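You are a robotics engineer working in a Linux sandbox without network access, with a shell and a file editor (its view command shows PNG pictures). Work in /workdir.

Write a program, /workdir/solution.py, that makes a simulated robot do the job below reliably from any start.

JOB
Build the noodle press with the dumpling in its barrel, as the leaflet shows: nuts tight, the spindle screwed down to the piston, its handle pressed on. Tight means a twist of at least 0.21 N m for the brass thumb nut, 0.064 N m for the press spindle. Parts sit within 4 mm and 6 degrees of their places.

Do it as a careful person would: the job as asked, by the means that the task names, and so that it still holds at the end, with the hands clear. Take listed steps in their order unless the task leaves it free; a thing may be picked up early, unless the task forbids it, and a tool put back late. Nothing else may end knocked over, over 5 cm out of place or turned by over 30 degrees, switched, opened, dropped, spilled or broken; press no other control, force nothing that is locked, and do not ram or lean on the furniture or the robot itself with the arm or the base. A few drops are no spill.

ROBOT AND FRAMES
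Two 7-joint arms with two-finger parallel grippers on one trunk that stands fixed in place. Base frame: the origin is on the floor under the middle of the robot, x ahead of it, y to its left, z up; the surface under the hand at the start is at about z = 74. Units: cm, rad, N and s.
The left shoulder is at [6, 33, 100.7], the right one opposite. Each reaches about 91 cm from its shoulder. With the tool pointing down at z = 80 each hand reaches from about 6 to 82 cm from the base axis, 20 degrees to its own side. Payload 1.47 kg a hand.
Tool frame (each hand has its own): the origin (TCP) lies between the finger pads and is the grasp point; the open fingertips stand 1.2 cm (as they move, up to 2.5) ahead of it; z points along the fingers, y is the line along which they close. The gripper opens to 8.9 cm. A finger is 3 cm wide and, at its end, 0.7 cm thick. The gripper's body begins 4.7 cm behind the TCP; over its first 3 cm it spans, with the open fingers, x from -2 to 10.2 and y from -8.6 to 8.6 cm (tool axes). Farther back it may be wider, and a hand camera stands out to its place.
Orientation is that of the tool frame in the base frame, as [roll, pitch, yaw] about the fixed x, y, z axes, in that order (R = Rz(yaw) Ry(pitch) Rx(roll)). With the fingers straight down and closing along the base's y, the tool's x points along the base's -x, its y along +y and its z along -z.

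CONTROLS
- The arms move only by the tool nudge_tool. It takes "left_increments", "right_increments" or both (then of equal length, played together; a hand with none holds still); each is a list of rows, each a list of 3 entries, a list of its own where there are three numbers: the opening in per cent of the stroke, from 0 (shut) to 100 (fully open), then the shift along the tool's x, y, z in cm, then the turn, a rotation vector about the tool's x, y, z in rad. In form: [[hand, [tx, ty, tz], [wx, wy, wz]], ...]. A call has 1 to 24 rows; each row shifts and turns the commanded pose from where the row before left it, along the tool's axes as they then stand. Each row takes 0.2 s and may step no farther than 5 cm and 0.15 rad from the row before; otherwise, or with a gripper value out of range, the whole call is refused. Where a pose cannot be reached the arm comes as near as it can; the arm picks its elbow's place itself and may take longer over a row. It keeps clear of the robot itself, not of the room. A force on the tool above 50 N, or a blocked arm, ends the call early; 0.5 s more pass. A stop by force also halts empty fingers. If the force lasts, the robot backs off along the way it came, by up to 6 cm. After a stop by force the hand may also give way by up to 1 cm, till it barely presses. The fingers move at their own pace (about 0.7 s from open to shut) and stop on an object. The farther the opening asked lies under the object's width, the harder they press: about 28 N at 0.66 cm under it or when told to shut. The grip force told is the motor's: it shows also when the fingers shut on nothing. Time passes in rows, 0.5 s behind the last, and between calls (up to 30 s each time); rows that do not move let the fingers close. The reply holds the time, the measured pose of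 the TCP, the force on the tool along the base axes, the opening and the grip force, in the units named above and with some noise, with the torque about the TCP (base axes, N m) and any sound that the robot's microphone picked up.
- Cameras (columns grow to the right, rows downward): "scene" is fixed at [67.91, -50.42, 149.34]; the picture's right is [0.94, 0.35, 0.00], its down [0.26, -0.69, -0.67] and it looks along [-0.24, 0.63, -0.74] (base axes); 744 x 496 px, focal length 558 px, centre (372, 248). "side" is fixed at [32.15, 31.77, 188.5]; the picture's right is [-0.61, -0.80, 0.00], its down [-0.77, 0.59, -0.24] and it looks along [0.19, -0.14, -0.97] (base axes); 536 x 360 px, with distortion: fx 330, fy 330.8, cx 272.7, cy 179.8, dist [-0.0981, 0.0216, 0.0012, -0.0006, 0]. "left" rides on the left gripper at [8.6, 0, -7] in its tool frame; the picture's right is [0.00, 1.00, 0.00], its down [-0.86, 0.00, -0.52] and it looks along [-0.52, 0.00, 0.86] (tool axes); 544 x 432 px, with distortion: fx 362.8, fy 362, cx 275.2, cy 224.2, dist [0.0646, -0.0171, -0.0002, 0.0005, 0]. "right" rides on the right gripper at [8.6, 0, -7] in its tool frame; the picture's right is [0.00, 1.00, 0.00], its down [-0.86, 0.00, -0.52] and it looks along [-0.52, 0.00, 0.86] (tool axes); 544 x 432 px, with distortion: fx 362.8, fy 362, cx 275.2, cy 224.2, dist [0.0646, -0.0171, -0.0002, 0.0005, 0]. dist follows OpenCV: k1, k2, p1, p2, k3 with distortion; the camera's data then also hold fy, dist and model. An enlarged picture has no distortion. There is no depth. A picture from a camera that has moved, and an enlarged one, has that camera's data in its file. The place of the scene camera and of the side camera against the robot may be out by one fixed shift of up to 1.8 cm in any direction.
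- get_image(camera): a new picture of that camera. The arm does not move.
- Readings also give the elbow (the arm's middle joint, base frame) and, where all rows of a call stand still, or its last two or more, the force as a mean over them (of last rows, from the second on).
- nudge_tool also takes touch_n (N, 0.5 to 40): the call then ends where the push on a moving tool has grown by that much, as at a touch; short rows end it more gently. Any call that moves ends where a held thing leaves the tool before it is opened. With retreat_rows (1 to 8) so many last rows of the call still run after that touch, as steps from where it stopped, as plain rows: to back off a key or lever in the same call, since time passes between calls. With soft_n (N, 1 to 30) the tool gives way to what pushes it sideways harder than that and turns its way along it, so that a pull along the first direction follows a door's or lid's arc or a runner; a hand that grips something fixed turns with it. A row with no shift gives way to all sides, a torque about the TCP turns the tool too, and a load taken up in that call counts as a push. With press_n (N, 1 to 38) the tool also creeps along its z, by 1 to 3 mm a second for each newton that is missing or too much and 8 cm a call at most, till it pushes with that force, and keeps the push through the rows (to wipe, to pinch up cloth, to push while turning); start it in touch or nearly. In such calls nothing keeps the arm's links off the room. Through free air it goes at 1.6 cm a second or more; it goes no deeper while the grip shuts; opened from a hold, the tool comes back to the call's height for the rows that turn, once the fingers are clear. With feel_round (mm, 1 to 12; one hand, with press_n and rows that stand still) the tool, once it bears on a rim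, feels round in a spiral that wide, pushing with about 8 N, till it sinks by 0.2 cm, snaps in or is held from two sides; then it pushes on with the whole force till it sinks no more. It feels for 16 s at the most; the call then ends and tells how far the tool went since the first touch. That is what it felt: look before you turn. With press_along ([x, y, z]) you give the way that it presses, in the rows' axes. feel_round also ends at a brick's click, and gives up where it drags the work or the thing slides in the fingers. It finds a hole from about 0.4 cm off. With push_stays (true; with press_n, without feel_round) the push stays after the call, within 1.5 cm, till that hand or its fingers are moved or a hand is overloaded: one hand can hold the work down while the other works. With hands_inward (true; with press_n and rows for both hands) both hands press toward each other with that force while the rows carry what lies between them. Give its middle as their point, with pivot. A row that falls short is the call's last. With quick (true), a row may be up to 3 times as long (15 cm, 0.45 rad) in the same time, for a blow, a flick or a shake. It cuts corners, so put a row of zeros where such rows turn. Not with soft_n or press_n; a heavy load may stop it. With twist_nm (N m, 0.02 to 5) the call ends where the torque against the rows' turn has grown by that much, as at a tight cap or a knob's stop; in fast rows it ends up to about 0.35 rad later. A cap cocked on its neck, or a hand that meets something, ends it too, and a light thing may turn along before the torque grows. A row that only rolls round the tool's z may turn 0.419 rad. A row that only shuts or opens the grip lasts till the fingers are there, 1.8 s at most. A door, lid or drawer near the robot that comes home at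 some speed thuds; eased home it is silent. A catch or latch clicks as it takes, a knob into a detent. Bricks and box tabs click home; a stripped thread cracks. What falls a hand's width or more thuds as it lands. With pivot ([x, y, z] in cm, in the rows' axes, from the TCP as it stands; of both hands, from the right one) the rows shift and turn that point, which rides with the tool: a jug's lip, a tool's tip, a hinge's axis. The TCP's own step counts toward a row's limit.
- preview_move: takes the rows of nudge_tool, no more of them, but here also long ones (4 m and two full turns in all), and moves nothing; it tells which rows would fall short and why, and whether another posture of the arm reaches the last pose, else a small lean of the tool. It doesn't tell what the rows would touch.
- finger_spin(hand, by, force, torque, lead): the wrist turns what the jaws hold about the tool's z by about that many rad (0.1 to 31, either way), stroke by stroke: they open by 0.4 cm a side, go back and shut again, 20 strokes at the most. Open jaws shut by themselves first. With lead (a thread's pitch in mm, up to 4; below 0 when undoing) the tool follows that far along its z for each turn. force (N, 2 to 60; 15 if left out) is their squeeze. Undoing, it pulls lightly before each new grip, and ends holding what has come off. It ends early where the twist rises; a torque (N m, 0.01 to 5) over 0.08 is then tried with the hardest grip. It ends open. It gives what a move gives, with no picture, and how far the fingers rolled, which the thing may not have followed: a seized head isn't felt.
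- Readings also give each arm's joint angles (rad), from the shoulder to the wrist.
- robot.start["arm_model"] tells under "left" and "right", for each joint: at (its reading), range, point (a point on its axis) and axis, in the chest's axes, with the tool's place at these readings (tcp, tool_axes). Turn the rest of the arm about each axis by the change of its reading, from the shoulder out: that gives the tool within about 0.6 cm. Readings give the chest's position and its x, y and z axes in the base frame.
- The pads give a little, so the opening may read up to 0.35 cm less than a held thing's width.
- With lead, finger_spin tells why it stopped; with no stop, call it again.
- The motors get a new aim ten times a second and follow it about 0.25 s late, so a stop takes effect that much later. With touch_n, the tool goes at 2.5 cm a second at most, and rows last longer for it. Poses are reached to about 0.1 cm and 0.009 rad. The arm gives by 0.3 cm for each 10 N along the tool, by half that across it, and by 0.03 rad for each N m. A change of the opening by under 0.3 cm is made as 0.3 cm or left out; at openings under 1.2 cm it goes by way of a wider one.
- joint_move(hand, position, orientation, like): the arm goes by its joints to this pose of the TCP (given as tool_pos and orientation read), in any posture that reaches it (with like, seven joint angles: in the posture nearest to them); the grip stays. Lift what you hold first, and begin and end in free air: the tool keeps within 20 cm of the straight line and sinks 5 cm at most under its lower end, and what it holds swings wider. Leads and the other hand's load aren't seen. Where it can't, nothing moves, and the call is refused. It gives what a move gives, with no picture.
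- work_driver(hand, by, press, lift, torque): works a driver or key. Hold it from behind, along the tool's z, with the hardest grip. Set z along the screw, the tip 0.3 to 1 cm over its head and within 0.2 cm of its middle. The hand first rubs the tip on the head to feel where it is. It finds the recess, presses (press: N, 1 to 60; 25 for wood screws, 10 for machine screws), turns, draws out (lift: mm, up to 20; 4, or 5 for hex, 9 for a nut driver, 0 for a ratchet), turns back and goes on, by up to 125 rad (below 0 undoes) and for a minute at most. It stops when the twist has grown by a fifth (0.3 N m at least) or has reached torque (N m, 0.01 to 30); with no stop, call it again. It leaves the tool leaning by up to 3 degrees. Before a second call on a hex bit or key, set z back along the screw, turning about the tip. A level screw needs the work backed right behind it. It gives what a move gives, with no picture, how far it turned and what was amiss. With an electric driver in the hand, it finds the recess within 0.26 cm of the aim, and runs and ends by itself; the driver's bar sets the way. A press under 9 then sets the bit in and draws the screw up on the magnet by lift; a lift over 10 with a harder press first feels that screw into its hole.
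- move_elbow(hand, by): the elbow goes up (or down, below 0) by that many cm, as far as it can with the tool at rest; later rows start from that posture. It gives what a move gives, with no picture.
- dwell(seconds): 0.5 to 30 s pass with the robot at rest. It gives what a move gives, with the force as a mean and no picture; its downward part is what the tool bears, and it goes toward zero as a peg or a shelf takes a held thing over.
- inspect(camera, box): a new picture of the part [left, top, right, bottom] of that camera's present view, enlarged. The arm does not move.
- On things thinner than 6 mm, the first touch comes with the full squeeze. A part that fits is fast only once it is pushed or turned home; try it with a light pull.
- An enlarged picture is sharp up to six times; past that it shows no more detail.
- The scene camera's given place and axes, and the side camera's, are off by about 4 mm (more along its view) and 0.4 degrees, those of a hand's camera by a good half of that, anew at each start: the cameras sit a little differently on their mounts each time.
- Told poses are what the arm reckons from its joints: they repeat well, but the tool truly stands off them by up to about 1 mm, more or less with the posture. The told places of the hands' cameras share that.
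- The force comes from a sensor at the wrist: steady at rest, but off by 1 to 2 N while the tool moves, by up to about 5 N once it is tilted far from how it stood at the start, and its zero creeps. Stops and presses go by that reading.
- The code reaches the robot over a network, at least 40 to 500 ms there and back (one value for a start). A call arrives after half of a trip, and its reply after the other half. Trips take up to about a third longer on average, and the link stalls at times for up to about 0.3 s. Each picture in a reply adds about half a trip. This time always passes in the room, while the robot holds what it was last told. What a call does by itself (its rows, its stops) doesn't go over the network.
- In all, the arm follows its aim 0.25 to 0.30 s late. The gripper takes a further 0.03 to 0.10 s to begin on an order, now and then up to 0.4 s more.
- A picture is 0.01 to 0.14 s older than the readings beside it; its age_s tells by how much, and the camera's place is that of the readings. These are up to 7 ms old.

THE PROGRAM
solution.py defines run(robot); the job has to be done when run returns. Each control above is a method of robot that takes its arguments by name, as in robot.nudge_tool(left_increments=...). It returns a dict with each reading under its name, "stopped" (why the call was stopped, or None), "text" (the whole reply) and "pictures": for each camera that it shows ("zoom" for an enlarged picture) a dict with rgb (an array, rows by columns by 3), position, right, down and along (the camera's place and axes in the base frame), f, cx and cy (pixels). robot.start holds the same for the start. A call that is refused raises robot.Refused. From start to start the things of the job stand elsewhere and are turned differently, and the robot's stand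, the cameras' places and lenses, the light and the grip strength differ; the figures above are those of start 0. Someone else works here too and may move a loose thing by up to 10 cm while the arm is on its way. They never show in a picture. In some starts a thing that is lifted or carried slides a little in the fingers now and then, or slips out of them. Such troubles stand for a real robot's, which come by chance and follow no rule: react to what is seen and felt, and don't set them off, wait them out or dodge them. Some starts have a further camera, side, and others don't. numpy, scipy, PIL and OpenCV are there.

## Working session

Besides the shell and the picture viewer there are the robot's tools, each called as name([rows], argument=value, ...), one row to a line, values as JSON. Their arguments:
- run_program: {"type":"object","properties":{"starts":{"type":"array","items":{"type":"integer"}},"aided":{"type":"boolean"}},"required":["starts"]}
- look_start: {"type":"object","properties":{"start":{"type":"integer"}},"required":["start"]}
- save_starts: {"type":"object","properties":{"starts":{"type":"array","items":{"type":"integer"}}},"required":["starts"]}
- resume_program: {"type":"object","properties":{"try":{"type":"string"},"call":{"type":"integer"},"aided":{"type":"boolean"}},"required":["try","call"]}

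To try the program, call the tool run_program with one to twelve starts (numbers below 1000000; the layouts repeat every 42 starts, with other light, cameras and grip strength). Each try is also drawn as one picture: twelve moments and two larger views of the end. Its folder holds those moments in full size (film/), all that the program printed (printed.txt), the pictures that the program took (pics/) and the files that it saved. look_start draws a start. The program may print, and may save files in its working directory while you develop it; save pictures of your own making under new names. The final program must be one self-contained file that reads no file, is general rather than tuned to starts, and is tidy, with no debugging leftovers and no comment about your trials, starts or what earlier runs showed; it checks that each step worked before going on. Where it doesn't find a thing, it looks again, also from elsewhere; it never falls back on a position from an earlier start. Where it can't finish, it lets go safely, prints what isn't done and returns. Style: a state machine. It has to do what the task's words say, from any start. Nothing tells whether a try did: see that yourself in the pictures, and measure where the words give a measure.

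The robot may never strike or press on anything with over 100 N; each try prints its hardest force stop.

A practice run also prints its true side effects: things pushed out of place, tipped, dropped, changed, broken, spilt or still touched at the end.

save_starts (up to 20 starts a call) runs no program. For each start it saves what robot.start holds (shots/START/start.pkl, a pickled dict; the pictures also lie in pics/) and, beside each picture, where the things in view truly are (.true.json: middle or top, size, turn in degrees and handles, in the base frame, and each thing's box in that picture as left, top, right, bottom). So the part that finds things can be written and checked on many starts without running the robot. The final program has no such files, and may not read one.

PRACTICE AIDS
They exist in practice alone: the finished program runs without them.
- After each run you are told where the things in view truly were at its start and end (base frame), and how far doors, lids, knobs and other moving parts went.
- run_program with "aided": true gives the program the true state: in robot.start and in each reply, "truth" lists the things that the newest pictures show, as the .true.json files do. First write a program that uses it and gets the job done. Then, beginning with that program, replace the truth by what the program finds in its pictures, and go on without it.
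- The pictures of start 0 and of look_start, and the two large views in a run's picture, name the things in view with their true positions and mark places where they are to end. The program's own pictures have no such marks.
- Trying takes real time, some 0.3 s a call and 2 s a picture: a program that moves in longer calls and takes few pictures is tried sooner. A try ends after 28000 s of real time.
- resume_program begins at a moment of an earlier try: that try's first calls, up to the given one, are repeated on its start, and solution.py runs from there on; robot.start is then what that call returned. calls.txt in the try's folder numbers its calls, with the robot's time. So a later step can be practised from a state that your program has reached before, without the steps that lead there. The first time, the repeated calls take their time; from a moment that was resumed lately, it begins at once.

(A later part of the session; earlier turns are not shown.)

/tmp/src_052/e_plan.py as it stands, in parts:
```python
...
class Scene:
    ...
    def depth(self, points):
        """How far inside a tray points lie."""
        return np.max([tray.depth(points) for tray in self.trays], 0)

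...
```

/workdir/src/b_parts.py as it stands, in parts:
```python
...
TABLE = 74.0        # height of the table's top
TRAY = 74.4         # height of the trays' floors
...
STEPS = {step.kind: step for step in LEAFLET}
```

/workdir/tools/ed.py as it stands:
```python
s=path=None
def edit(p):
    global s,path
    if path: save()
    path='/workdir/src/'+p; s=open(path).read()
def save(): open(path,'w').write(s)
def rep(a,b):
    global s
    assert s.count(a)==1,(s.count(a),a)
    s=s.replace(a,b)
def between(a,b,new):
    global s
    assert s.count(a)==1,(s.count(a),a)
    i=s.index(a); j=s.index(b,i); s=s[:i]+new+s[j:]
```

```bash
cd /workdir; cat src/e_plan.py; awk 'length>120{print FILENAME": "FNR": "length}' src/*.py
```

```text
# ---------------------------------------------------------------------------- planning

SAFE = 2.2   # the gap that a travelling hand keeps to everything
IN_HOLDERS = ("leg", "spindle")


class Scene:
    """What is known to stand on the table."""

    def __init__(self):
        self.trays = []
        self.loose = []     # parts that are still to be built in
        self.press = []     # the foot, and the parts on it in their order
        self.holders = []

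    @property
    def bodies(self):
        return self.loose + self.press + self.holders

    def built(self, kind):
        return [body for body in self.press if body.kind == kind]

    def depth(self, points):
        """How far inside a tray points lie."""
        return np.max([tray.depth(points) for tray in self.trays], 0)

    def floor(self, places):
        """The height at which a part comes to lie that falls on places; not a number on the leaflet."""
        on_leaflet = np.max([tray.pose.local(places)[:, 0] - tray.half[0] for tray in self.trays], 0) > 1.5
        on_foot = norm((places - self.press[0].pose.p)[:, :2], axis=1) < 9
        return np.select([self.depth(places) > 0, on_foot, on_leaflet], [TRAY, TABLE + STEPS["dish"].seat, np.nan], TABLE)

    def sunk(self, body):
        """How far a body seems to reach into the trays or the table."""
        return (np.where(self.depth(body.skin) > 1, TRAY, TABLE) - body.skin[:, 2]).max()

    def is_free(self, body, gap):
        """Whether a body keeps that gap to all else that is known; below zero they may touch."""
        others = self.loose + self.press + ([] if body.kind in STANDS else self.holders)
        return all(norm(a.middle - b.middle) > 1 and a.shape.distance(a.pose.local(b.skin)).min() > gap
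                   for other in others if other is not body
                   and norm(other.middle - body.middle) < 25 for a, b in ((body, other), (other, body)))

    def obstacles(self, *but):
        """Points on all but some bodies, on the trays' rims, and on the leaflet that leans behind them."""
        points = [body.skin for body in self.bodies if body not in but]
        for tray in self.trays:
            sheet = grid((15, 0), (15, 40), 2.0, 0).reshape(-1, 3)
            sheet = np.c_[tray.half[0] + 2.5 + 0.45 * sheet[:, 0], sheet[:, 1], TABLE + sheet[:, 0]]
            points += [tray.rim, tray.pose(sheet)]
        return np.concatenate(points or [np.zeros((1, 3))])

    def guides(self, step):
        """The bodies that the step's next part goes on or in."""
        guides, number = self.built(step.guide), len(self.built(step.kind))
        return guides[number:number + 1] if len(guides) == step.count else guides

    def place(self, step):
        """Where the step's next part is let go."""
        foot, guides = self.press[0].pose, self.guides(step)
        middle, yaw = np.mean([guide.top for guide in guides], 0), foot.yaw
        if step.kind == "leg":
            taken = [round(heading(foot.local(leg.pose.p)) / THIRD) % 3 for leg in self.built("leg")]
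            socket = min({0, 1, 2}.difference(taken))
            middle, yaw = foot(CORNERS[socket]), yaw + socket * THIRD
        elif len(guides) == 3:
            yaw += np.mean([wrap(heading(leg.top - middle) - yaw, THIRD) for leg in guides])
        return upright([*middle[:2], foot.p[2] + step.seat], yaw)

    def aims(self, step):
        """The points of the guides that the step's next part meets first."""
        points = np.concatenate([guide.skin for guide in self.guides(step)])
        gaps = SHAPES[step.kind].distance((self.place(step) + step.entry * UP).local(points))
        return points[gaps < gaps.min() + 0.5] + 0.1 * UP

    def spots(self, part):
        """Free places on the trays where a part can be put down, nearest to the press first."""
        places = np.concatenate([tray.pose(grid((0, 0), tray.half - part.shape.radius - 2, 2.5, TRAY).reshape(-1, 3))
                                 for tray in self.trays])
        for body in self.bodies:
            if body is not part:
                places = places[norm((places - body.middle)[:, :2], axis=1) > body.shape.radius + part.shape.radius + 3]
        return sorted(places, key=lambda place: norm(place - self.press[0].pose.p))


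def clearance(points, tool, width):
    """The gap between a hand and the nearest of some points, up to 3 cm."""
    boxes, local = hand_boxes(width), tool.local(points)
    local = local[((local > boxes.min((0, 1)) - 3) & (local < boxes.max((0, 1)) + 3)).all(1)]
    outside = np.maximum(boxes[:, 0, None] - local, local - boxes[:, 1, None])
    return norm(np.maximum(outside, 0), axis=-1).min(initial=3.0)


def lowest(tool, width):
    """The height of a hand's lowest corner."""
    boxes = hand_boxes(width)
    return tool.p[2] + (boxes * tool.R[2]).min(1).sum(1).min()


def room(arm, points, tool):
    """The gap round a hand and its load at a tool pose, up to 3 cm."""
    gaps = [clearance(points, tool, arm.width), lowest(tool, arm.width) - TRAY]
    if arm.load:
        shape, pose = arm.load.shape, tool @ arm.hold + -STEPS[arm.load.kind].sag * UP
        local = pose.local(points)
        local = local[((local > shape.skin.min(0) - 3) & (local < shape.skin.max(0) + 3)).all(1)]
        gaps += [shape.distance(local).min(initial=3.0), pose(shape.skin)[:, 2].min() - TRAY]
    return min(gaps)


def lookout(arm, tools, aims, scene):
    """The tool pose from which a hand sees the most of some points, the earlier ones preferred."""
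    points, others = scene.obstacles(arm.load), [body for body in scene.press if body is not arm.load]
    best = (-math.inf, None)
    for k, (tool, slack) in enumerate(zip(tools, arm.slack(tools))):
        if slack > 0 and room(arm, points, tool) > SAFE:
            load = [Body(arm.load.kind, tool @ arm.hold)] if arm.load else []
            worth = visible(aims, arm.last_view.at(tool), others + load).mean() - 0.2 * k / len(tools)
            best = max(best, (worth, tool), key=first)
    return best[1]


def route(arm, goal, scene):
    """Poses that take an arm and its load up, across and down to goal, clear of everything."""
    start, gap = arm.pose, functools.partial(room, arm, scene.obstacles(arm.load))

    @functools.cache
    def passable(a, b, margin):
        poses = [a, *arm.between(a, b, 1.8 * margin)]
        if norm((a.p - b.p)[:2]) < 1 and norm(rotvec(a.R.T @ b.R)) < 0.1:
            margin = min(gap(a), gap(b), margin) - 0.4
        return all(gap(pose) >= margin for pose in poses) and (arm.slack(poses[1:]) > -0.15).all()

    rises = (0, 2, 5, 9, 13, 18, 24)
    line = arm.between(start, goal, 1.0)
    middle = line[len(line) // 2]
    inward = polar(1, arm.azimuth(middle.p) + math.pi)
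    vias = [[middle + pull * inward + (z - middle.p[2]) * UP] for pull in (0, 10, 20) for z in (96, 102, 107, 113)]
    ways = [[up, *via, over, goal] for up, via, over in itertools.product(
        [start + rise * UP for rise in rises], [[], *vias], [goal + rise * UP for rise in rises])]
    ways.sort(key=lambda way: norm(np.diff([pose.p for pose in [start, *way]], axis=0), axis=1).sum())
    for margin, way in itertools.product((SAFE, SAFE / 2), ways):
        if all(passable(a, b, margin) for a, b in zip([start, *way], way)):
            return way
    raise NoWay(f"the {arm.hand} hand finds no free way")


@dataclass
class Grasp:
    """A tool pose in a part's frame. Grasps of one family hold the part alike."""
    pose: Pose
    lean: float
    facing: float
    family: tuple
    back: float     # how far along its axis the hand comes in

    def near(self, pose):
        """The tool pose before the hand comes in on a part in that pose."""
        return pose @ self.pose @ Pose(-self.back * UP)


def grasps(step, leans):
    """The ways to hold a step's part."""
    shape, reach = SHAPES[step.kind], fingertip(step.width)
    period = 90 if step.kind == "leg" else round(math.degrees(shape.period)) or 15
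    facings = {"plate": range(30, 360, 60), "handle": (90, 270)}.get(step.kind, range(0, 360, 15))
    inset = min(1.5, step.overlap / 2)
    for lean, facing in itertools.product(leans, facings):
        R = tool_axes(rad(facing), rad(lean))
        pads = (step.tips - inset * R[2, 2] + 1.5 * abs(R[2, 0])) * UP
        if step.kind == "plate":
            pads = pads + polar(3.93, rad(facing + (90 if facing % 120 == 90 else -90)))
        elif step.kind == "dish":
            R = tool_axes(rad(facing), roll=-math.copysign(DISH_WALL, lean))
            pads = polar(4.26, heading(-R[:, 2]), step.tips) - inset * R[:, 2]
        yield Grasp(Pose(pads - (reach - inset) * R[:, 2], R), lean, rad(facing), (lean, facing % period), step.back)


def side_grasps(step, lying, turn):
    """The ways to hold a part that lies in that pose, such that the hand can tip it up by turn degrees."""
    for facing, lean, aside in itertools.product((0, 180), range(-35, 56, 10), (0, 0.6, -0.6, 1.25, -1.25)):
        R = tool_axes(rad(facing), rad(lean))
        pads = lying((step.tips + step.overlap / 2) * UP) + aside * R[:, 0]
        depth = min(step.overlap / 2, (pads[2] - 1.5 * abs(R[2, 0]) - 0.2) / -R[2, 2])
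        if depth > 0.2 and -35 <= lean + (-turn if facing else turn) <= 55:
            tool = Pose(pads + (depth - fingertip(step.width)) * R[:, 2], R)
            cost = abs(lean) / 60 + 0.4 * abs(aside) + 2 * max(0.5 - depth, 0)
            yield cost, Grasp(lying.inverse() @ tool, lean, 0.0, (facing, lean), step.back)


def efforts(arm, step, tools, points, above):
    """How hard it is for an arm to come in to tool poses and to rise that far; infinite where it cannot."""
    ways, costs = [[tool, tool @ Pose(-step.back * UP), tool + above * UP] for tool in tools], []
    for (tool, near, _), slack in zip(ways, arm.slack(sum(ways, [])).reshape(-1, 3).min(1)):
        gap = min(clearance(points, each, step.opening) for each in (tool, near)) if slack > 0 else 0
        cost = (3 * max(0.5 - slack, 0) + 2 * max(1.2 - gap, 0) - 0.2 * gap
                + 0.15 * abs(arm.turn(tool)) + 0.01 * norm(tool.p - arm.shoulder))
        costs.append(cost if gap > 0.15 else math.inf)
    return np.array(costs)


def easiest(arm, step, pose, points, above):
    """For each family, the arm's easiest (cost, grasp) on a part in a pose, also when that far above it."""
    options, best = list(grasps(step, step.leans)), {}
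    for grasp, cost in zip(options, efforts(arm, step, [pose @ grasp.pose for grasp in options], points, above)):
        cost += abs(grasp.lean) / 30
        if cost < best.get(grasp.family, (math.inf,))[0]:
            best[grasp.family] = (cost, grasp)
    return best


@dataclass(eq=False)
class Plan:
    """An arm takes a part with one grasp, so that it has the other where it lets go."""
    arm: Arm
    take: Grasp
    put: Grasp
    spot: Pose = None   # where the part is put down; None: it goes on the press

    def tool(self, place):
        """The tool pose that brings the held part to a place."""
        return place @ upright(yaw=self.put.facing - self.take.facing) @ self.arm.hold.inverse()


def bad_luck(failed, arm, family):
    """The cost of trying again what has failed."""
    return 0.4 * sum(plan.arm is arm and plan.take.family == family for plan in failed)


def plan_for(arms, step, part, scene, failed):
    """The easiest way to get a part to the press, by way of a free spot if no arm reaches both."""
    def pairs(takes, puts):
        return [(takes[arm][family][0] + puts[arm][family][0] + bad_luck(failed, arm, family),
                 arm, takes[arm][family][1], puts[arm][family][1])
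                for arm in takes for family in takes[arm].keys() & puts[arm].keys()]

    def options(pose, above):
        return {arm: easiest(arm, step, pose, points, above) for arm in arms}

    points, place = scene.obstacles(part, *scene.built("barrel")), scene.place(step)
    over = max(body.top[2] for body in scene.press) + SAFE - place.p[2] if step.kind != "leg" else 6
    takes, puts = options(part.pose, 6 + step.sag), options(place, over + step.sag)
    if direct := pairs(takes, puts):
        return Plan(*min(direct, key=first)[1:])
    for spot in scene.spots(part)[:40:2] if step.kind not in IN_HOLDERS else ():
        spot = upright(spot, part.pose.yaw)
        there = options(spot, 6)
        if pairs(there, puts) and (relays := pairs(takes, there)):
            return Plan(*min(relays, key=first)[1:], spot)
    raise Trouble(f"no hand can bring the {step.kind} to the press")


def plan_righting(arms, step, part, scene, failed):
    """The easiest way to put a toppled part down so that it falls upright, else to lay it handier.

    One that is upside down is first laid on its side.
    """
    tilt, places, around = part.pose.tilt, scene.spots(part), np.arange(12) * math.pi / 6
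    lying, (tip, spins) = part.shape.resting(tilt), (90, around) if tilt > 2.8 else (70, [0.0])
    part.pose = Pose(part.pose.p, rot(heading(part.pose.R[:, 2]) * UP) @ lying.R)
    stands = [upright(place, yaw) for place in places[::len(places) // 16 + 1] for yaw in around]
    here, there = scene.obstacles(), scene.obstacles(part)
    handy = min(side_grasps(step, lying, tip), key=first)[1]
    for turn in (tip, 0) if stands else ():
        spots, options = [stand @ part.shape.resting(tilt - rad(turn)) for stand in stands], []
        for arm, (cost, put) in itertools.product(arms, side_grasps(step, lying, turn)):
            takes = [replace(put, pose=upright(yaw=spin) @ put.pose, facing=spin) for spin in spins]
            taking = efforts(arm, step, [part.pose @ take.pose for take in takes], here, 6)
            cost += max(TRAY - lowest(spots[0] @ put.pose, step.width), 0) + bad_luck(failed, arm, put.family)
            options.append((cost + taking.min(), arm, takes[taking.argmin()], put))
        for _, arm, take, put in sorted((each for each in options if each[0] < math.inf), key=first)[:8]:
            putting = sum(efforts(arm, step, [spot @ grasp.pose for spot in spots], there, 6)
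                          for grasp in ([put] if turn else [put, handy]))
            if putting.min() < math.inf:
                return Plan(arm, take, put, spots[putting.argmin()])
    raise Trouble(f"no hand can stand the {step.kind} up again")


def plan_strokes(arms, step, pose, points):
    """The arm that turns a threaded part the farthest in a stroke, and its grasps from start to end."""
    for lean in (0, 5, 10, 15):
        runs = []
        for arm in arms:
            options = sorted(grasps(step, [lean]), key=lambda grasp: -arm.turn(pose @ grasp.pose))
            tools = [pose @ grasp.pose for grasp in options]
            slacks = np.minimum(arm.slack(tools), arm.slack([grasp.near(pose) for grasp in options]))
            usable = [slack > 0 and clearance(points, tool, step.opening) > 0.5 for slack, tool in zip(slacks, tools)]
            runs += [(arm, [grasp for _, grasp in run])
                     for good, run in itertools.groupby(zip(usable, options), first) if good]
        arm, run = max(runs, key=lambda each: len(each[1]), default=(None, []))
        if len(run) > 5:
            return arm, run
    raise Trouble(f"no hand can turn the {step.kind}")
src/e_plan.py: 33: 122
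```

```bash
cd /workdir; PYTHONPATH=tools:$PYTHONPATH python3 - <<'EOF'
from ed import *
edit('e_plan.py')
rep("""        return np.select([self.depth(places) > 0, on_foot, on_leaflet], [TRAY, TABLE + STEPS["dish"].seat, np.nan], TABLE)
""","""        heights = [TRAY, TABLE + STEPS["dish"].seat, np.nan]
        return np.select([self.depth(places) > 0, on_foot, on_leaflet], heights, TABLE)
""")
save()
EOF
python3 tools/build.py
```

```text
1956 lines
```

run_program(starts=[132,133,134,135,136,137,138,139,140,141,142,143])

```text
start 132: the program ran to its end; ended at 1430 s after 639 calls; force stops 0; side effects: none; picture: runs/057_start132/film.png
truly, at the start (base frame, cm): cast iron press foot middle [53.8, 10.1, 75.6], turned -92.0 degrees; catch dish middle [46.0, 30.4, 75.2], turned -89.0 degrees; three-cornered plate middle [46.9, 51.0, 74.8], turned -89.0 degrees; three-armed yoke middle [62.4, 51.3, 75.4], turned -89.0 degrees; press leg middle [67.2, -8.5, 84.4], turned -90.0 degrees; brass sleeve middle [57.7, -8.5, 79.1], turned -90.0 degrees; press leg middle [67.2, -16.0, 84.4], turned -90.0 degrees; brass sleeve middle [57.7, -16.0, 79.1], turned -90.0 degrees; press leg middle [67.2, -23.5, 84.4], turned -90.0 degrees; brass sleeve middle [57.7, -23.5, 79.1], turned -90.0 degrees; holed die cup middle [57.0, 29.7, 75.6], turned -89.0 degrees; press barrel middle [57.7, -33.0, 77.5], turned -90.0 degrees; rice dumpling middle [43.7, -33.0, 76.1], turned -90.0 degrees; press piston middle [49.2, -23.5, 77.0], turned -90.0 degrees; brass thumb nut middle [42.2, -8.5, 75.1], turned -90.0 degrees; brass thumb nut middle [42.2, -16.0, 75.1], turned -90.0 degrees
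truly, at the end (base frame, cm): cast iron press foot middle [53.8, 10.1, 75.6], turned -92.0 degrees; catch dish middle [53.9, 10.0, 76.2], turned -89.0 degrees; three-cornered plate middle [55.6, 10.1, 83.6], turned -92.0 degrees; three-armed yoke middle [55.6, 10.1, 94.5], turned -92.0 degrees; press leg middle [61.0, 9.8, 85.4], turned -4.0 degrees; brass sleeve middle [61.0, 9.9, 88.7], turned -61.0 degrees; press leg middle [50.4, 16.5, 85.4], turned 26.0 degrees; brass sleeve middle [50.4, 16.5, 88.7], turned -105.0 degrees; press leg middle [50.0, 4.0, 85.4], turned -34.0 degrees; brass sleeve middle [50.0, 4.1, 88.7], turned -64.0 degrees; holed die cup middle [53.9, 10.1, 84.4], turned -91.0 degrees; press barrel middle [54.0, 10.1, 86.7], turned -63.0 degrees; rice dumpling middle [53.9, 10.1, 85.3], turned -28.0 degrees; press piston middle [54.0, 10.1, 89.6], turned -47.0 degrees; brass thumb nut middle [61.0, 9.8, 95.0], turned -114.0 degrees; brass thumb nut middle [50.4, 16.5, 95.0], turned -177.0 degrees
  long seat spindle (call 561)
The noodle press is built.
clock 1429.9 calls 639 left to do 0

start 133: the program ran to its end; ended at 874 s after 403 calls; force stops 0; side effects: none; picture: runs/057_start133/film.png
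truly, at the start (base frame, cm): cast iron press foot middle [51.2, 20.0, 75.6], turned -90.0 degrees; catch dish middle [40.7, 40.0, 75.2], turned -90.0 degrees; three-cornered plate middle [42.0, 60.5, 74.8], turned -90.0 degrees; three-armed yoke middle [57.5, 60.5, 75.4], turned -90.0 degrees; press leg middle [62.2, 1.5, 84.4], turned -90.0 degrees; brass sleeve middle [52.7, 1.5, 79.1], turned -90.0 degrees; press leg middle [62.2, -6.0, 84.4], turned -90.0 degrees; brass sleeve middle [52.7, -6.0, 79.1], turned -90.0 degrees; press leg middle [62.2, -13.5, 84.4], turned -90.0 degrees; brass sleeve middle [52.7, -13.5, 79.1], turned -90.0 degrees; holed die cup middle [51.7, 39.0, 75.6], turned -90.0 degrees; press barrel middle [52.7, -23.0, 77.5], turned -90.0 degrees; rice dumpling middle [38.7, -23.0, 76.1], turned -90.0 degrees; press piston middle [44.2, -13.5, 77.0], turned -90.0 degrees; brass thumb nut middle [37.2, 1.5, 75.1], turned -90.0 degrees; brass thumb nut middle [37.2, -6.0, 75.1], turned -90.0 degrees
truly, at the end (base frame, cm): cast iron press foot middle [49.8, 21.6, 75.6], turned -95.0 degrees; catch dish middle [49.9, 21.9, 76.2], turned -77.0 degrees; three-cornered plate middle [42.0, 60.5, 74.8], turned -90.0 degrees; three-armed yoke middle [57.5, 60.5, 75.4], turned -90.0 degrees; press leg middle [44.5, 19.6, 77.6], turned -73.0 degrees; brass sleeve middle [52.7, 1.5, 79.1], turned -90.0 degrees; press leg middle [47.7, 29.6, 86.5], turned -64.0 degrees; brass sleeve middle [52.7, -6.0, 79.1], turned -90.0 degrees; press leg middle [62.2, -13.5, 84.4], turned -90.0 degrees; brass sleeve middle [52.7, -13.5, 79.1], turned -90.0 degrees; holed die cup middle [51.7, 39.0, 75.6], turned -90.0 degrees; press barrel middle [52.7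, -23.0, 77.5], turned -90.0 degrees; rice dumpling middle [38.7, -23.0, 76.1], turned -90.0 degrees; press piston middle [44.2, -13.5, 77.0], turned -90.0 degrees; brass thumb nut middle [37.2, 1.5, 75.1], turned -90.0 degrees; brass thumb nut middle [37.2, -6.0, 75.1], turned -90.0 degrees
  (call 93, CHECK)
leg: it is not in its place
  (call 136, SEARCH)
leg: it is nowhere to be seen
  (call 182, SEARCH)
leg: it is nowhere to be seen
  (call 221, SEARCH)
leg: it is nowhere to be seen
  (call 259, SEARCH)
leg: it is nowhere to be seen
  (call 320, SEARCH)
leg: it is nowhere to be seen
  (call 364, SEARCH)
leg: it is nowhere to be seen
  (call 402, SEARCH)
leg: it is nowhere to be seen
Not done: leg, leg, plate, cup, barrel, dumpling, piston, sleeve, sleeve, sleeve, yoke, nut, nut, nut, spindle, handle
clock 873.5 calls 403 left to do 16

start 134: the program ran to its end; ended at 1431 s after 647 calls; force stops 0; side effects: none; picture: runs/057_start134/film.png
truly, at the start (base frame, cm): cast iron press foot middle [56.2, 15.0, 75.6], turned -90.0 degrees; catch dish middle [44.2, 37.3, 75.2], turned -89.0 degrees; three-cornered plate middle [45.2, 57.8, 74.8], turned -89.0 degrees; three-armed yoke middle [60.7, 58.0, 75.4], turned -89.0 degrees; press leg middle [67.2, -3.5, 84.4], turned -90.0 degrees; brass sleeve middle [57.7, -3.5, 79.1], turned -90.0 degrees; press leg middle [67.2, -11.0, 84.4], turned -90.0 degrees; brass sleeve middle [57.7, -11.0, 79.1], turned -90.0 degrees; press leg middle [67.2, -18.5, 84.4], turned -90.0 degrees; brass sleeve middle [57.7, -18.5, 79.1], turned -90.0 degrees; holed die cup middle [55.2, 36.5, 75.6], turned -89.0 degrees; press barrel middle [57.7, -28.0, 77.5], turned -90.0 degrees; rice dumpling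 middle [43.7, -28.0, 76.1], turned -90.0 degrees; press piston middle [49.2, -18.5, 77.0], turned -90.0 degrees; brass thumb nut middle [42.2, -3.5, 75.1], turned -90.0 degrees; brass thumb nut middle [42.2, -11.0, 75.1], turned -90.0 degrees
truly, at the end (base frame, cm): cast iron press foot middle [56.2, 15.0, 75.6], turned -90.0 degrees; catch dish middle [56.2, 14.9, 76.2], turned -76.0 degrees; three-cornered plate middle [58.0, 15.0, 83.6], turned -90.0 degrees; three-armed yoke middle [58.0, 15.0, 94.5], turned -90.0 degrees; press leg middle [63.4, 15.0, 85.4], turned -92.0 degrees; brass sleeve middle [63.4, 15.0, 88.7], turned -52.0 degrees; press leg middle [52.6, 21.2, 85.4], turned 29.0 degrees; brass sleeve middle [52.6, 21.2, 88.7], turned -58.0 degrees; press leg middle [52.6, 8.8, 85.4], turned -32.0 degrees; brass sleeve middle [52.7, 8.8, 88.7], turned -61.0 degrees; holed die cup middle [56.1, 14.9, 84.4], turned 151.0 degrees; press barrel middle [56.2, 14.9, 86.7], turned 15.0 degrees; rice dumpling middle [56.3, 15.1, 85.3], turned -147.0 degrees; press piston middle [56.3, 14.9, 89.6], turned -46.0 degrees; brass thumb nut middle [63.4, 15.0, 95.0], turned -114.0 degrees; brass thumb nut middle [52.6, 21.2, 95.0], turned -121.0 degrees
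  (call 78, ALIGN)
leg: the right hand fell short: stopped in row 10 (right hand): the force on the tool changed by as much as was asked; the commanded pose now lies on the row's line, as far along as the tool got
  long seat cup (call 155)
  (call 193, GRASP)
dumpling: the left hand fell short: stopped in row 1 (left hand): the held thing left the tool; the commanded pose is now the measured one
  long seat sleeve (call 285)
  (call 612, GRASP)
handle: it is not in the fingers
The noodle press is built.
clock 1430.6 calls 647 left to do 0

start 135: the program ran to its end; ended at 1388 s after 686 calls; force stops 0; side effects: none; picture: runs/057_start135/film.png
truly, at the start (base frame, cm): cast iron press foot middle [46.2, 20.0, 75.6], turned -90.0 degrees; catch dish middle [35.7, 40.0, 75.2], turned -90.0 degrees; three-cornered plate middle [37.0, 60.5, 74.8], turned -90.0 degrees; three-armed yoke middle [52.5, 60.5, 75.4], turned -90.0 degrees; press leg middle [57.2, 1.5, 84.4], turned -90.0 degrees; brass sleeve middle [47.7, 1.5, 79.1], turned -90.0 degrees; press leg middle [57.2, -6.0, 84.4], turned -90.0 degrees; brass sleeve middle [47.7, -6.0, 79.1], turned -90.0 degrees; press leg middle [57.2, -13.5, 84.4], turned -90.0 degrees; brass sleeve middle [47.7, -13.5, 79.1], turned -90.0 degrees; holed die cup middle [46.7, 39.0, 75.6], turned -90.0 degrees; press barrel middle [47.7, -23.0, 77.5], turned -90.0 degrees; rice dumpling middle [33.7, -23.0, 76.1], turned -90.0 degrees; press piston middle [39.2, -13.5, 77.0], turned -90.0 degrees; brass thumb nut middle [32.2, 1.5, 75.1], turned -90.0 degrees; brass thumb nut middle [32.2, -6.0, 75.1], turned -90.0 degrees
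truly, at the end (base frame, cm): cast iron press foot middle [46.2, 20.0, 75.6], turned -90.0 degrees; catch dish middle [46.3, 20.1, 76.2], turned -73.0 degrees; three-cornered plate middle [48.0, 20.0, 83.6], turned -90.0 degrees; three-armed yoke middle [48.0, 20.0, 94.5], turned -90.0 degrees; press leg middle [53.4, 20.0, 85.4], turned -92.0 degrees; brass sleeve middle [42.7, 26.3, 88.7], turned -59.0 degrees; press leg middle [42.6, 26.2, 85.4], turned -62.0 degrees; brass sleeve middle [42.6, 13.8, 88.7], turned -74.0 degrees; press leg middle [42.6, 13.8, 85.4], turned -32.0 degrees; brass sleeve middle [53.4, 20.0, 88.7], turned -60.0 degrees; holed die cup middle [46.3, 19.9, 84.4], turned 130.0 degrees; press barrel middle [46.3, 19.9, 86.7], turned -105.0 degrees; rice dumpling middle [46.3, 19.8, 85.3], turned -84.0 degrees; press piston middle [46.4, 19.9, 89.6], turned -45.0 degrees; brass thumb nut middle [42.6, 26.2, 95.0], turned -128.0 degrees; brass thumb nut middle [42.6, 13.8, 95.0], turned -142.0 degrees
  (call 109, CHECK)
leg: it is not in its place
  long seat nut (call 420)
  long seat nut (call 509)
  (call 641, GRASP)
handle: it is not in the fingers
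The noodle press is built.
clock 1387.5 calls 686 left to do 0

start 136: the program ran to its end; ended at 1222 s after 633 calls; force stops 0; side effects: none; picture: runs/057_start136/film.png
truly, at the start (base frame, cm): cast iron press foot middle [50.3, 25.0, 75.6], turned -93.0 degrees; catch dish middle [41.3, 46.2, 75.2], turned -89.0 degrees; three-cornered plate middle [42.2, 66.7, 74.8], turned -89.0 degrees; three-armed yoke middle [57.7, 67.0, 75.4], turned -89.0 degrees; press leg middle [62.2, 6.5, 84.4], turned -90.0 degrees; brass sleeve middle [52.7, 6.5, 79.1], turned -90.0 degrees; press leg middle [62.2, -1.0, 84.4], turned -90.0 degrees; brass sleeve middle [52.7, -1.0, 79.1], turned -90.0 degrees; press leg middle [62.2, -8.5, 84.4], turned -90.0 degrees; brass sleeve middle [52.7, -8.5, 79.1], turned -90.0 degrees; holed die cup middle [52.3, 45.4, 75.6], turned -89.0 degrees; press barrel middle [52.7, -18.0, 77.5], turned -90.0 degrees; rice dumpling middle [38.7, -18.0, 76.1], turned -90.0 degrees; press piston middle [44.2, -8.5, 77.0], turned -90.0 degrees; brass thumb nut middle [37.2, 6.5, 75.1], turned -90.0 degrees; brass thumb nut middle [37.2, -1.0, 75.1], turned -90.0 degrees
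truly, at the end (base frame, cm): cast iron press foot middle [50.3, 25.0, 75.6], turned -93.0 degrees; catch dish middle [50.3, 25.0, 76.2], turned -76.0 degrees; three-cornered plate middle [52.1, 24.9, 83.6], turned -93.0 degrees; three-armed yoke middle [52.1, 24.9, 94.5], turned -93.0 degrees; press leg middle [57.5, 24.6, 85.4], turned -5.0 degrees; brass sleeve middle [57.5, 24.6, 88.7], turned -46.0 degrees; press leg middle [47.1, 31.5, 85.4], turned -64.0 degrees; brass sleeve middle [47.1, 31.5, 88.7], turned -47.0 degrees; press leg middle [46.4, 19.0, 85.4], turned -36.0 degrees; brass sleeve middle [46.4, 19.0, 88.7], turned -62.0 degrees; holed die cup middle [50.2, 25.0, 84.4], turned 148.0 degrees; press barrel middle [50.3, 25.0, 86.7], turned 12.0 degrees; rice dumpling middle [50.4, 25.1, 85.3], turned -10.0 degrees; press piston middle [50.4, 25.0, 89.6], turned -48.0 degrees; brass thumb nut middle [57.5, 24.6, 95.0], turned -116.0 degrees; brass thumb nut middle [47.1, 31.5, 95.0], turned -116.0 degrees
  long seat cup (call 151)
  (call 180, REACH)
dumpling: it is not where it was
  long seat spindle (call 570)
The noodle press is built.
clock 1221.8 calls 633 left to do 0

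start 137: the program ran to its end; ended at 1282 s after 622 calls; force stops 0; side effects: none; picture: runs/057_start137/film.png
truly, at the start (base frame, cm): cast iron press foot middle [55.0, 10.1, 75.6], turned -88.0 degrees; catch dish middle [45.6, 30.6, 75.2], turned -90.0 degrees; three-cornered plate middle [47.0, 51.1, 74.8], turned -90.0 degrees; three-armed yoke middle [62.5, 51.0, 75.4], turned -90.0 degrees; press leg middle [67.2, -8.5, 84.4], turned -90.0 degrees; brass sleeve middle [57.7, -8.5, 79.1], turned -90.0 degrees; press leg middle [67.2, -16.0, 84.4], turned -90.0 degrees; brass sleeve middle [57.7, -16.0, 79.1], turned -90.0 degrees; press leg middle [67.2, -23.5, 84.4], turned -90.0 degrees; brass sleeve middle [57.7, -23.5, 79.1], turned -90.0 degrees; holed die cup middle [56.6, 29.5, 75.6], turned -90.0 degrees; press barrel middle [57.7, -33.0, 77.5], turned -90.0 degrees; rice dumpling middle [43.7, -33.0, 76.1], turned -90.0 degrees; press piston middle [49.2, -23.5, 77.0], turned -90.0 degrees; brass thumb nut middle [42.2, -8.5, 75.1], turned -90.0 degrees; brass thumb nut middle [42.2, -16.0, 75.1], turned -90.0 degrees
truly, at the end (base frame, cm): cast iron press foot middle [55.0, 10.1, 75.6], turned -88.0 degrees; catch dish middle [54.9, 10.1, 76.2], turned -88.0 degrees; three-cornered plate middle [56.8, 10.1, 83.6], turned -88.0 degrees; three-armed yoke middle [56.8, 10.1, 94.5], turned -89.0 degrees; press leg middle [62.2, 10.3, 85.4], turned 0.0 degrees; brass sleeve middle [62.2, 10.3, 88.7], turned -46.0 degrees; press leg middle [51.2, 16.2, 85.4], turned 30.0 degrees; brass sleeve middle [51.2, 16.2, 88.7], turned -101.0 degrees; press leg middle [51.6, 3.7, 85.4], turned -30.0 degrees; brass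 sleeve middle [51.6, 3.7, 88.7], turned -75.0 degrees; holed die cup middle [55.0, 10.0, 84.4], turned -89.0 degrees; press barrel middle [55.0, 10.0, 86.7], turned -58.0 degrees; rice dumpling middle [55.0, 10.0, 85.3], turned -127.0 degrees; press piston middle [55.0, 10.0, 89.6], turned -118.0 degrees; brass thumb nut middle [62.2, 10.3, 95.0], turned -112.0 degrees; brass thumb nut middle [51.2, 16.2, 95.0], turned -170.0 degrees
  long seat sleeve (call 277)
The noodle press is built.
clock 1282.2 calls 622 left to do 0

start 138: the program ran to its end; ended at 1301 s after 639 calls; force stops 0; side effects: none; picture: runs/057_start138/film.png
truly, at the start (base frame, cm): cast iron press foot middle [51.2, 15.0, 75.6], turned -90.0 degrees; catch dish middle [40.2, 37.7, 75.2], turned -91.0 degrees; three-cornered plate middle [42.0, 58.1, 74.8], turned -91.0 degrees; three-armed yoke middle [57.5, 57.8, 75.4], turned -91.0 degrees; press leg middle [62.2, -3.5, 84.4], turned -90.0 degrees; brass sleeve middle [52.7, -3.5, 79.1], turned -90.0 degrees; press leg middle [62.2, -11.0, 84.4], turned -90.0 degrees; brass sleeve middle [52.7, -11.0, 79.1], turned -90.0 degrees; press leg middle [62.2, -18.5, 84.4], turned -90.0 degrees; brass sleeve middle [52.7, -18.5, 79.1], turned -90.0 degrees; holed die cup middle [51.2, 36.4, 75.6], turned -91.0 degrees; press barrel middle [52.7, -28.0, 77.5], turned -90.0 degrees; rice dumpling middle [38.7, -28.0, 76.1], turned -90.0 degrees; press piston middle [44.2, -18.5, 77.0], turned -90.0 degrees; brass thumb nut middle [37.2, -3.5, 75.1], turned -90.0 degrees; brass thumb nut middle [37.2, -11.0, 75.1], turned -90.0 degrees
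truly, at the end (base frame, cm): cast iron press foot middle [51.2, 15.0, 75.6], turned -90.0 degrees; catch dish middle [51.3, 15.1, 76.2], turned -89.0 degrees; three-cornered plate middle [53.0, 15.0, 83.6], turned -90.0 degrees; three-armed yoke middle [53.0, 15.0, 94.5], turned -90.0 degrees; press leg middle [58.4, 15.0, 85.4], turned -92.0 degrees; brass sleeve middle [58.4, 15.1, 88.7], turned -59.0 degrees; press leg middle [47.6, 21.3, 85.4], turned -152.0 degrees; brass sleeve middle [47.6, 21.2, 88.7], turned -60.0 degrees; press leg middle [47.6, 8.8, 85.4], turned -32.0 degrees; brass sleeve middle [47.7, 8.8, 88.7], turned -61.0 degrees; holed die cup middle [51.2, 15.0, 84.4], turned 149.0 degrees; press barrel middle [51.3, 15.0, 86.7], turned -60.0 degrees; rice dumpling middle [51.3, 15.0, 85.3], turned -82.0 degrees; press piston middle [51.4, 15.0, 89.6], turned -45.0 degrees; brass thumb nut middle [58.4, 15.0, 95.0], turned -114.0 degrees; brass thumb nut middle [47.6, 21.2, 95.0], turned -171.0 degrees
  long seat cup (call 158)
The noodle press is built.
clock 1301.3 calls 639 left to do 0

start 139: the program ran to its end; ended at 960 s after 372 calls; force stops 0; side effects: none; picture: runs/057_start139/film.png
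truly, at the start (base frame, cm): cast iron press foot middle [55.5, 24.9, 75.6], turned -87.0 degrees; catch dish middle [44.7, 46.6, 75.2], turned -92.0 degrees; three-cornered plate middle [46.9, 67.0, 74.8], turned -92.0 degrees; three-armed yoke middle [62.4, 66.4, 75.4], turned -92.0 degrees; press leg middle [67.2, 6.5, 84.4], turned -90.0 degrees; brass sleeve middle [57.7, 6.5, 79.1], turned -90.0 degrees; press leg middle [67.2, -1.0, 84.4], turned -90.0 degrees; brass sleeve middle [57.7, -1.0, 79.1], turned -90.0 degrees; press leg middle [67.2, -8.5, 84.4], turned -90.0 degrees; brass sleeve middle [57.7, -8.5, 79.1], turned -90.0 degrees; holed die cup middle [55.7, 45.1, 75.6], turned -92.0 degrees; press barrel middle [57.7, -18.0, 77.5], turned -90.0 degrees; rice dumpling middle [43.7, -18.0, 76.1], turned -90.0 degrees; press piston middle [49.2, -8.5, 77.0], turned -90.0 degrees; brass thumb nut middle [42.2, 6.5, 75.1], turned -90.0 degrees; brass thumb nut middle [42.2, -1.0, 75.1], turned -90.0 degrees
truly, at the end (base frame, cm): cast iron press foot middle [58.1, 29.2, 75.6], turned -79.0 degrees; catch dish middle [58.1, 29.4, 76.2], turned -57.0 degrees; three-cornered plate middle [46.9, 67.8, 74.8], turned -91.0 degrees; three-armed yoke middle [62.4, 67.2, 75.4], turned -92.0 degrees; press leg middle [65.1, 30.6, 85.4], turned -79.0 degrees; brass sleeve middle [57.7, 6.5, 79.1], turned -90.0 degrees; press leg middle [58.5, 42.0, 76.6], turned 142.0 degrees; brass sleeve middle [57.7, -1.0, 79.1], turned -90.0 degrees; press leg middle [67.2, -8.5, 84.4], turned -90.0 degrees; brass sleeve middle [57.7, -8.5, 79.1], turned -90.0 degrees; holed die cup middle [55.9, 45.9, 75.6], turned -91.0 degrees; press barrel middle [57.7, -18.0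, 77.5], turned -90.0 degrees; rice dumpling middle [43.7, -18.0, 76.1], turned -90.0 degrees; press piston middle [49.2, -8.5, 77.0], turned -90.0 degrees; brass thumb nut middle [42.2, 6.5, 75.1], turned -90.0 degrees; brass thumb nut middle [42.2, -1.0, 75.1], turned -90.0 degrees
  (call 91, CHECK)
leg: it is not in its place
  (call 119, FIND_PRESS)
leg: the press has been moved
  (call 181, SEAT)
leg: it does not go in
  long seat leg (call 218)
  (call 226, CHECK)
leg: it is not in its place
  (call 261, SEARCH)
leg: it is nowhere to be seen
  (call 299, SEARCH)
leg: it is nowhere to be seen
  (call 338, SEARCH)
leg: it is nowhere to be seen
  (call 371, SEARCH)
leg: it is nowhere to be seen
Not done: leg, leg, plate, cup, barrel, dumpling, piston, sleeve, sleeve, sleeve, yoke, nut, nut, nut, spindle, handle
clock 959.6 calls 372 left to do 16

start 140: the program ran to its end; ended at 1219 s after 619 calls; force stops 0; side effects: none; picture: runs/057_start140/film.png
truly, at the start (base frame, cm): cast iron press foot middle [56.2, 15.0, 75.6], turned -90.0 degrees; catch dish middle [45.7, 35.0, 75.2], turned -90.0 degrees; three-cornered plate middle [47.0, 55.5, 74.8], turned -90.0 degrees; three-armed yoke middle [62.5, 55.5, 75.4], turned -90.0 degrees; press leg middle [67.2, -3.5, 84.4], turned -90.0 degrees; brass sleeve middle [57.7, -3.5, 79.1], turned -90.0 degrees; press leg middle [67.2, -11.0, 84.4], turned -90.0 degrees; brass sleeve middle [57.7, -11.0, 79.1], turned -90.0 degrees; press leg middle [67.2, -18.5, 84.4], turned -90.0 degrees; brass sleeve middle [57.7, -18.5, 79.1], turned -90.0 degrees; holed die cup middle [56.7, 34.0, 75.6], turned -90.0 degrees; press barrel middle [57.7, -28.0, 77.5], turned -90.0 degrees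; rice dumpling middle [43.7, -28.0, 76.1], turned -90.0 degrees; press piston middle [49.2, -18.5, 77.0], turned -90.0 degrees; brass thumb nut middle [42.2, -3.5, 75.1], turned -90.0 degrees; brass thumb nut middle [42.2, -11.0, 75.1], turned -90.0 degrees
truly, at the end (base frame, cm): cast iron press foot middle [56.2, 15.0, 75.6], turned -90.0 degrees; catch dish middle [56.2, 15.0, 76.2], turned -74.0 degrees; three-cornered plate middle [58.0, 15.0, 83.6], turned -90.0 degrees; three-armed yoke middle [58.0, 15.0, 94.5], turned -90.0 degrees; press leg middle [63.4, 15.0, 85.4], turned -92.0 degrees; brass sleeve middle [63.4, 15.0, 88.7], turned -60.0 degrees; press leg middle [52.6, 21.3, 85.4], turned 29.0 degrees; brass sleeve middle [52.7, 21.2, 88.7], turned -58.0 degrees; press leg middle [52.6, 8.8, 85.4], turned -32.0 degrees; brass sleeve middle [52.6, 8.8, 88.7], turned -62.0 degrees; holed die cup middle [56.2, 15.0, 84.4], turned 135.0 degrees; press barrel middle [56.3, 15.1, 86.7], turned 15.0 degrees; rice dumpling middle [56.3, 15.1, 85.3], turned -143.0 degrees; press piston middle [56.3, 15.1, 89.6], turned -45.0 degrees; brass thumb nut middle [63.4, 15.0, 95.0], turned -111.0 degrees; brass thumb nut middle [52.6, 21.3, 95.0], turned -124.0 degrees
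  long seat handle (call 614)
The noodle press is built.
clock 1218.6 calls 619 left to do 0

start 141: the program ran to its end; ended at 1237 s after 635 calls; force stops 0; side effects: none; picture: runs/057_start141/film.png
truly, at the start (base frame, cm): cast iron press foot middle [61.2, 15.1, 75.6], turned -89.0 degrees; catch dish middle [50.6, 36.9, 75.2], turned -90.0 degrees; three-cornered plate middle [51.8, 57.4, 74.8], turned -90.0 degrees; three-armed yoke middle [67.3, 57.5, 75.4], turned -90.0 degrees; press leg middle [72.2, -3.5, 84.4], turned -90.0 degrees; brass sleeve middle [62.7, -3.5, 79.1], turned -90.0 degrees; press leg middle [72.2, -11.0, 84.4], turned -90.0 degrees; brass sleeve middle [62.7, -11.0, 79.1], turned -90.0 degrees; press leg middle [72.2, -18.5, 84.4], turned -90.0 degrees; brass sleeve middle [62.7, -18.5, 79.1], turned -90.0 degrees; holed die cup middle [61.6, 36.0, 75.6], turned -90.0 degrees; press barrel middle [62.7, -28.0, 77.5], turned -90.0 degrees; rice dumpling middle [48.7, -28.0, 76.1], turned -90.0 degrees; press piston middle [54.2, -18.5, 77.0], turned -90.0 degrees; brass thumb nut middle [47.2, -3.5, 75.1], turned -90.0 degrees; brass thumb nut middle [47.2, -11.0, 75.1], turned -90.0 degrees
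truly, at the end (base frame, cm): cast iron press foot middle [61.2, 15.1, 75.6], turned -90.0 degrees; catch dish middle [61.2, 14.9, 76.2], turned -74.0 degrees; three-cornered plate middle [63.0, 15.1, 83.6], turned -90.0 degrees; three-armed yoke middle [63.0, 15.1, 94.5], turned -90.0 degrees; press leg middle [68.4, 15.1, 85.4], turned -91.0 degrees; brass sleeve middle [68.4, 15.1, 88.7], turned -29.0 degrees; press leg middle [57.5, 21.3, 85.4], turned 29.0 degrees; brass sleeve middle [57.6, 21.2, 88.7], turned -89.0 degrees; press leg middle [57.6, 8.8, 85.4], turned -31.0 degrees; brass sleeve middle [57.6, 8.8, 88.7], turned 2.0 degrees; holed die cup middle [61.2, 15.0, 84.4], turned 151.0 degrees; press barrel middle [61.1, 15.1, 86.7], turned 15.0 degrees; rice dumpling middle [61.1, 15.0, 85.3], turned -104.0 degrees; press piston middle [61.1, 15.1, 89.6], turned -135.0 degrees; brass thumb nut middle [68.4, 15.1, 95.0], turned -115.0 degrees; brass thumb nut middle [57.6, 21.3, 95.0], turned -124.0 degrees
  long seat handle (call 630)
The noodle press is built.
clock 1236.7 calls 635 left to do 0

start 142: the program ran to its end; ended at 1510 s after 713 calls; force stops 0; side effects: none; picture: runs/057_start142/film.png
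truly, at the start (base frame, cm): cast iron press foot middle [59.1, 20.2, 75.6], turned -91.0 degrees; catch dish middle [50.7, 40.0, 75.2], turned -90.0 degrees; three-cornered plate middle [52.0, 60.5, 74.8], turned -90.0 degrees; three-armed yoke middle [67.5, 60.5, 75.4], turned -90.0 degrees; press leg middle [72.2, 1.5, 84.4], turned -90.0 degrees; brass sleeve middle [62.7, 1.5, 79.1], turned -90.0 degrees; press leg middle [72.2, -6.0, 84.4], turned -90.0 degrees; brass sleeve middle [62.7, -6.0, 79.1], turned -90.0 degrees; press leg middle [72.2, -13.5, 84.4], turned -90.0 degrees; brass sleeve middle [62.7, -13.5, 79.1], turned -90.0 degrees; holed die cup middle [61.7, 39.0, 75.6], turned -90.0 degrees; press barrel middle [62.7, -23.0, 77.5], turned -90.0 degrees; rice dumpling middle [48.7, -23.0, 76.1], turned -90.0 degrees; press piston middle [54.2, -13.5, 77.0], turned -90.0 degrees; brass thumb nut middle [47.2, 1.5, 75.1], turned -90.0 degrees; brass thumb nut middle [47.2, -6.0, 75.1], turned -90.0 degrees
truly, at the end (base frame, cm): cast iron press foot middle [59.1, 20.2, 75.6], turned -91.0 degrees; catch dish middle [59.1, 20.2, 76.2], turned -75.0 degrees; three-cornered plate middle [60.9, 20.1, 83.6], turned -91.0 degrees; three-armed yoke middle [60.9, 20.2, 94.5], turned -91.0 degrees; press leg middle [66.3, 20.0, 85.4], turned -93.0 degrees; brass sleeve middle [66.3, 20.1, 88.7], turned -61.0 degrees; press leg middle [55.6, 26.5, 85.4], turned 26.0 degrees; brass sleeve middle [55.6, 26.5, 88.7], turned -40.0 degrees; press leg middle [55.3, 14.0, 85.4], turned -33.0 degrees; brass sleeve middle [55.4, 14.0, 88.7], turned -30.0 degrees; holed die cup middle [59.0, 20.2, 84.4], turned 152.0 degrees; press barrel middle [59.0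, 20.2, 86.7], turned -80.0 degrees; rice dumpling middle [59.1, 20.4, 85.3], turned -81.0 degrees; press piston middle [59.1, 20.2, 89.6], turned -46.0 degrees; brass thumb nut middle [66.3, 20.0, 95.0], turned -112.0 degrees; brass thumb nut middle [55.6, 26.5, 95.0], turned -111.0 degrees
  (call 35, GRASP)
dish: it is not in the fingers
  (call 56, GRASP)
dish: it is not in the fingers
  long seat cup (call 199)
  long seat barrel (call 237)
  (call 250, GRASP)
dumpling: the left hand fell short: stopped in row 1 (left hand): the held thing left the tool; the commanded pose is now the measured one
  (call 272, GRASP)
piston: it is not in the fingers
The noodle press is built.
clock 1510.1 calls 713 left to do 0

start 143: the program ran to its end; ended at 1343 s after 633 calls; force stops 0; side effects: none; picture: runs/057_start143/film.png
truly, at the start (base frame, cm): cast iron press foot middle [55.6, 10.1, 75.6], turned -87.0 degrees; catch dish middle [44.7, 31.9, 75.2], turned -93.0 degrees; three-cornered plate middle [47.1, 52.3, 74.8], turned -93.0 degrees; three-armed yoke middle [62.6, 51.4, 75.4], turned -93.0 degrees; press leg middle [67.2, -8.5, 84.4], turned -90.0 degrees; brass sleeve middle [57.7, -8.5, 79.1], turned -90.0 degrees; press leg middle [67.2, -16.0, 84.4], turned -90.0 degrees; brass sleeve middle [57.7, -16.0, 79.1], turned -90.0 degrees; press leg middle [67.2, -23.5, 84.4], turned -90.0 degrees; brass sleeve middle [57.7, -23.5, 79.1], turned -90.0 degrees; holed die cup middle [55.6, 30.3, 75.6], turned -93.0 degrees; press barrel middle [57.7, -33.0, 77.5], turned -90.0 degrees; rice dumpling middle [43.7, -33.0, 76.1], turned -90.0 degrees; press piston middle [49.2, -23.5, 77.0], turned -90.0 degrees; brass thumb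 nut middle [42.2, -8.5, 75.1], turned -90.0 degrees; brass thumb nut middle [42.2, -16.0, 75.1], turned -90.0 degrees
truly, at the end (base frame, cm): cast iron press foot middle [55.6, 10.1, 75.6], turned -87.0 degrees; catch dish middle [55.7, 10.2, 76.2], turned -90.0 degrees; three-cornered plate middle [54.9, 8.5, 83.6], turned 153.0 degrees; three-armed yoke middle [57.5, 10.2, 94.5], turned -88.0 degrees; press leg middle [62.8, 10.5, 85.4], turned 1.0 degrees; brass sleeve middle [62.8, 10.4, 88.7], turned -72.0 degrees; press leg middle [51.8, 16.2, 85.4], turned -149.0 degrees; brass sleeve middle [51.8, 16.2, 88.7], turned -102.0 degrees; press leg middle [52.4, 3.7, 85.4], turned -29.0 degrees; brass sleeve middle [52.4, 3.8, 88.7], turned -74.0 degrees; holed die cup middle [55.7, 10.1, 84.4], turned 150.0 degrees; press barrel middle [55.7, 10.1, 86.7], turned -58.0 degrees; rice dumpling middle [55.7, 10.1, 85.3], turned 71.0 degrees; press piston middle [55.8, 10.1, 89.6], turned -117.0 degrees; brass thumb nut middle [62.8, 10.5, 95.0], turned -111.0 degrees; brass thumb nut middle [51.8, 16.2, 95.0], turned -163.0 degrees
  long seat leg (call 107)
  (call 122, ALIGN)
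plate: the left hand fell short: stopped in row 6 (left hand): the held thing left the tool; the commanded pose is now the measured one
The noodle press is built.
clock 1343.0 calls 633 left to do 0
```

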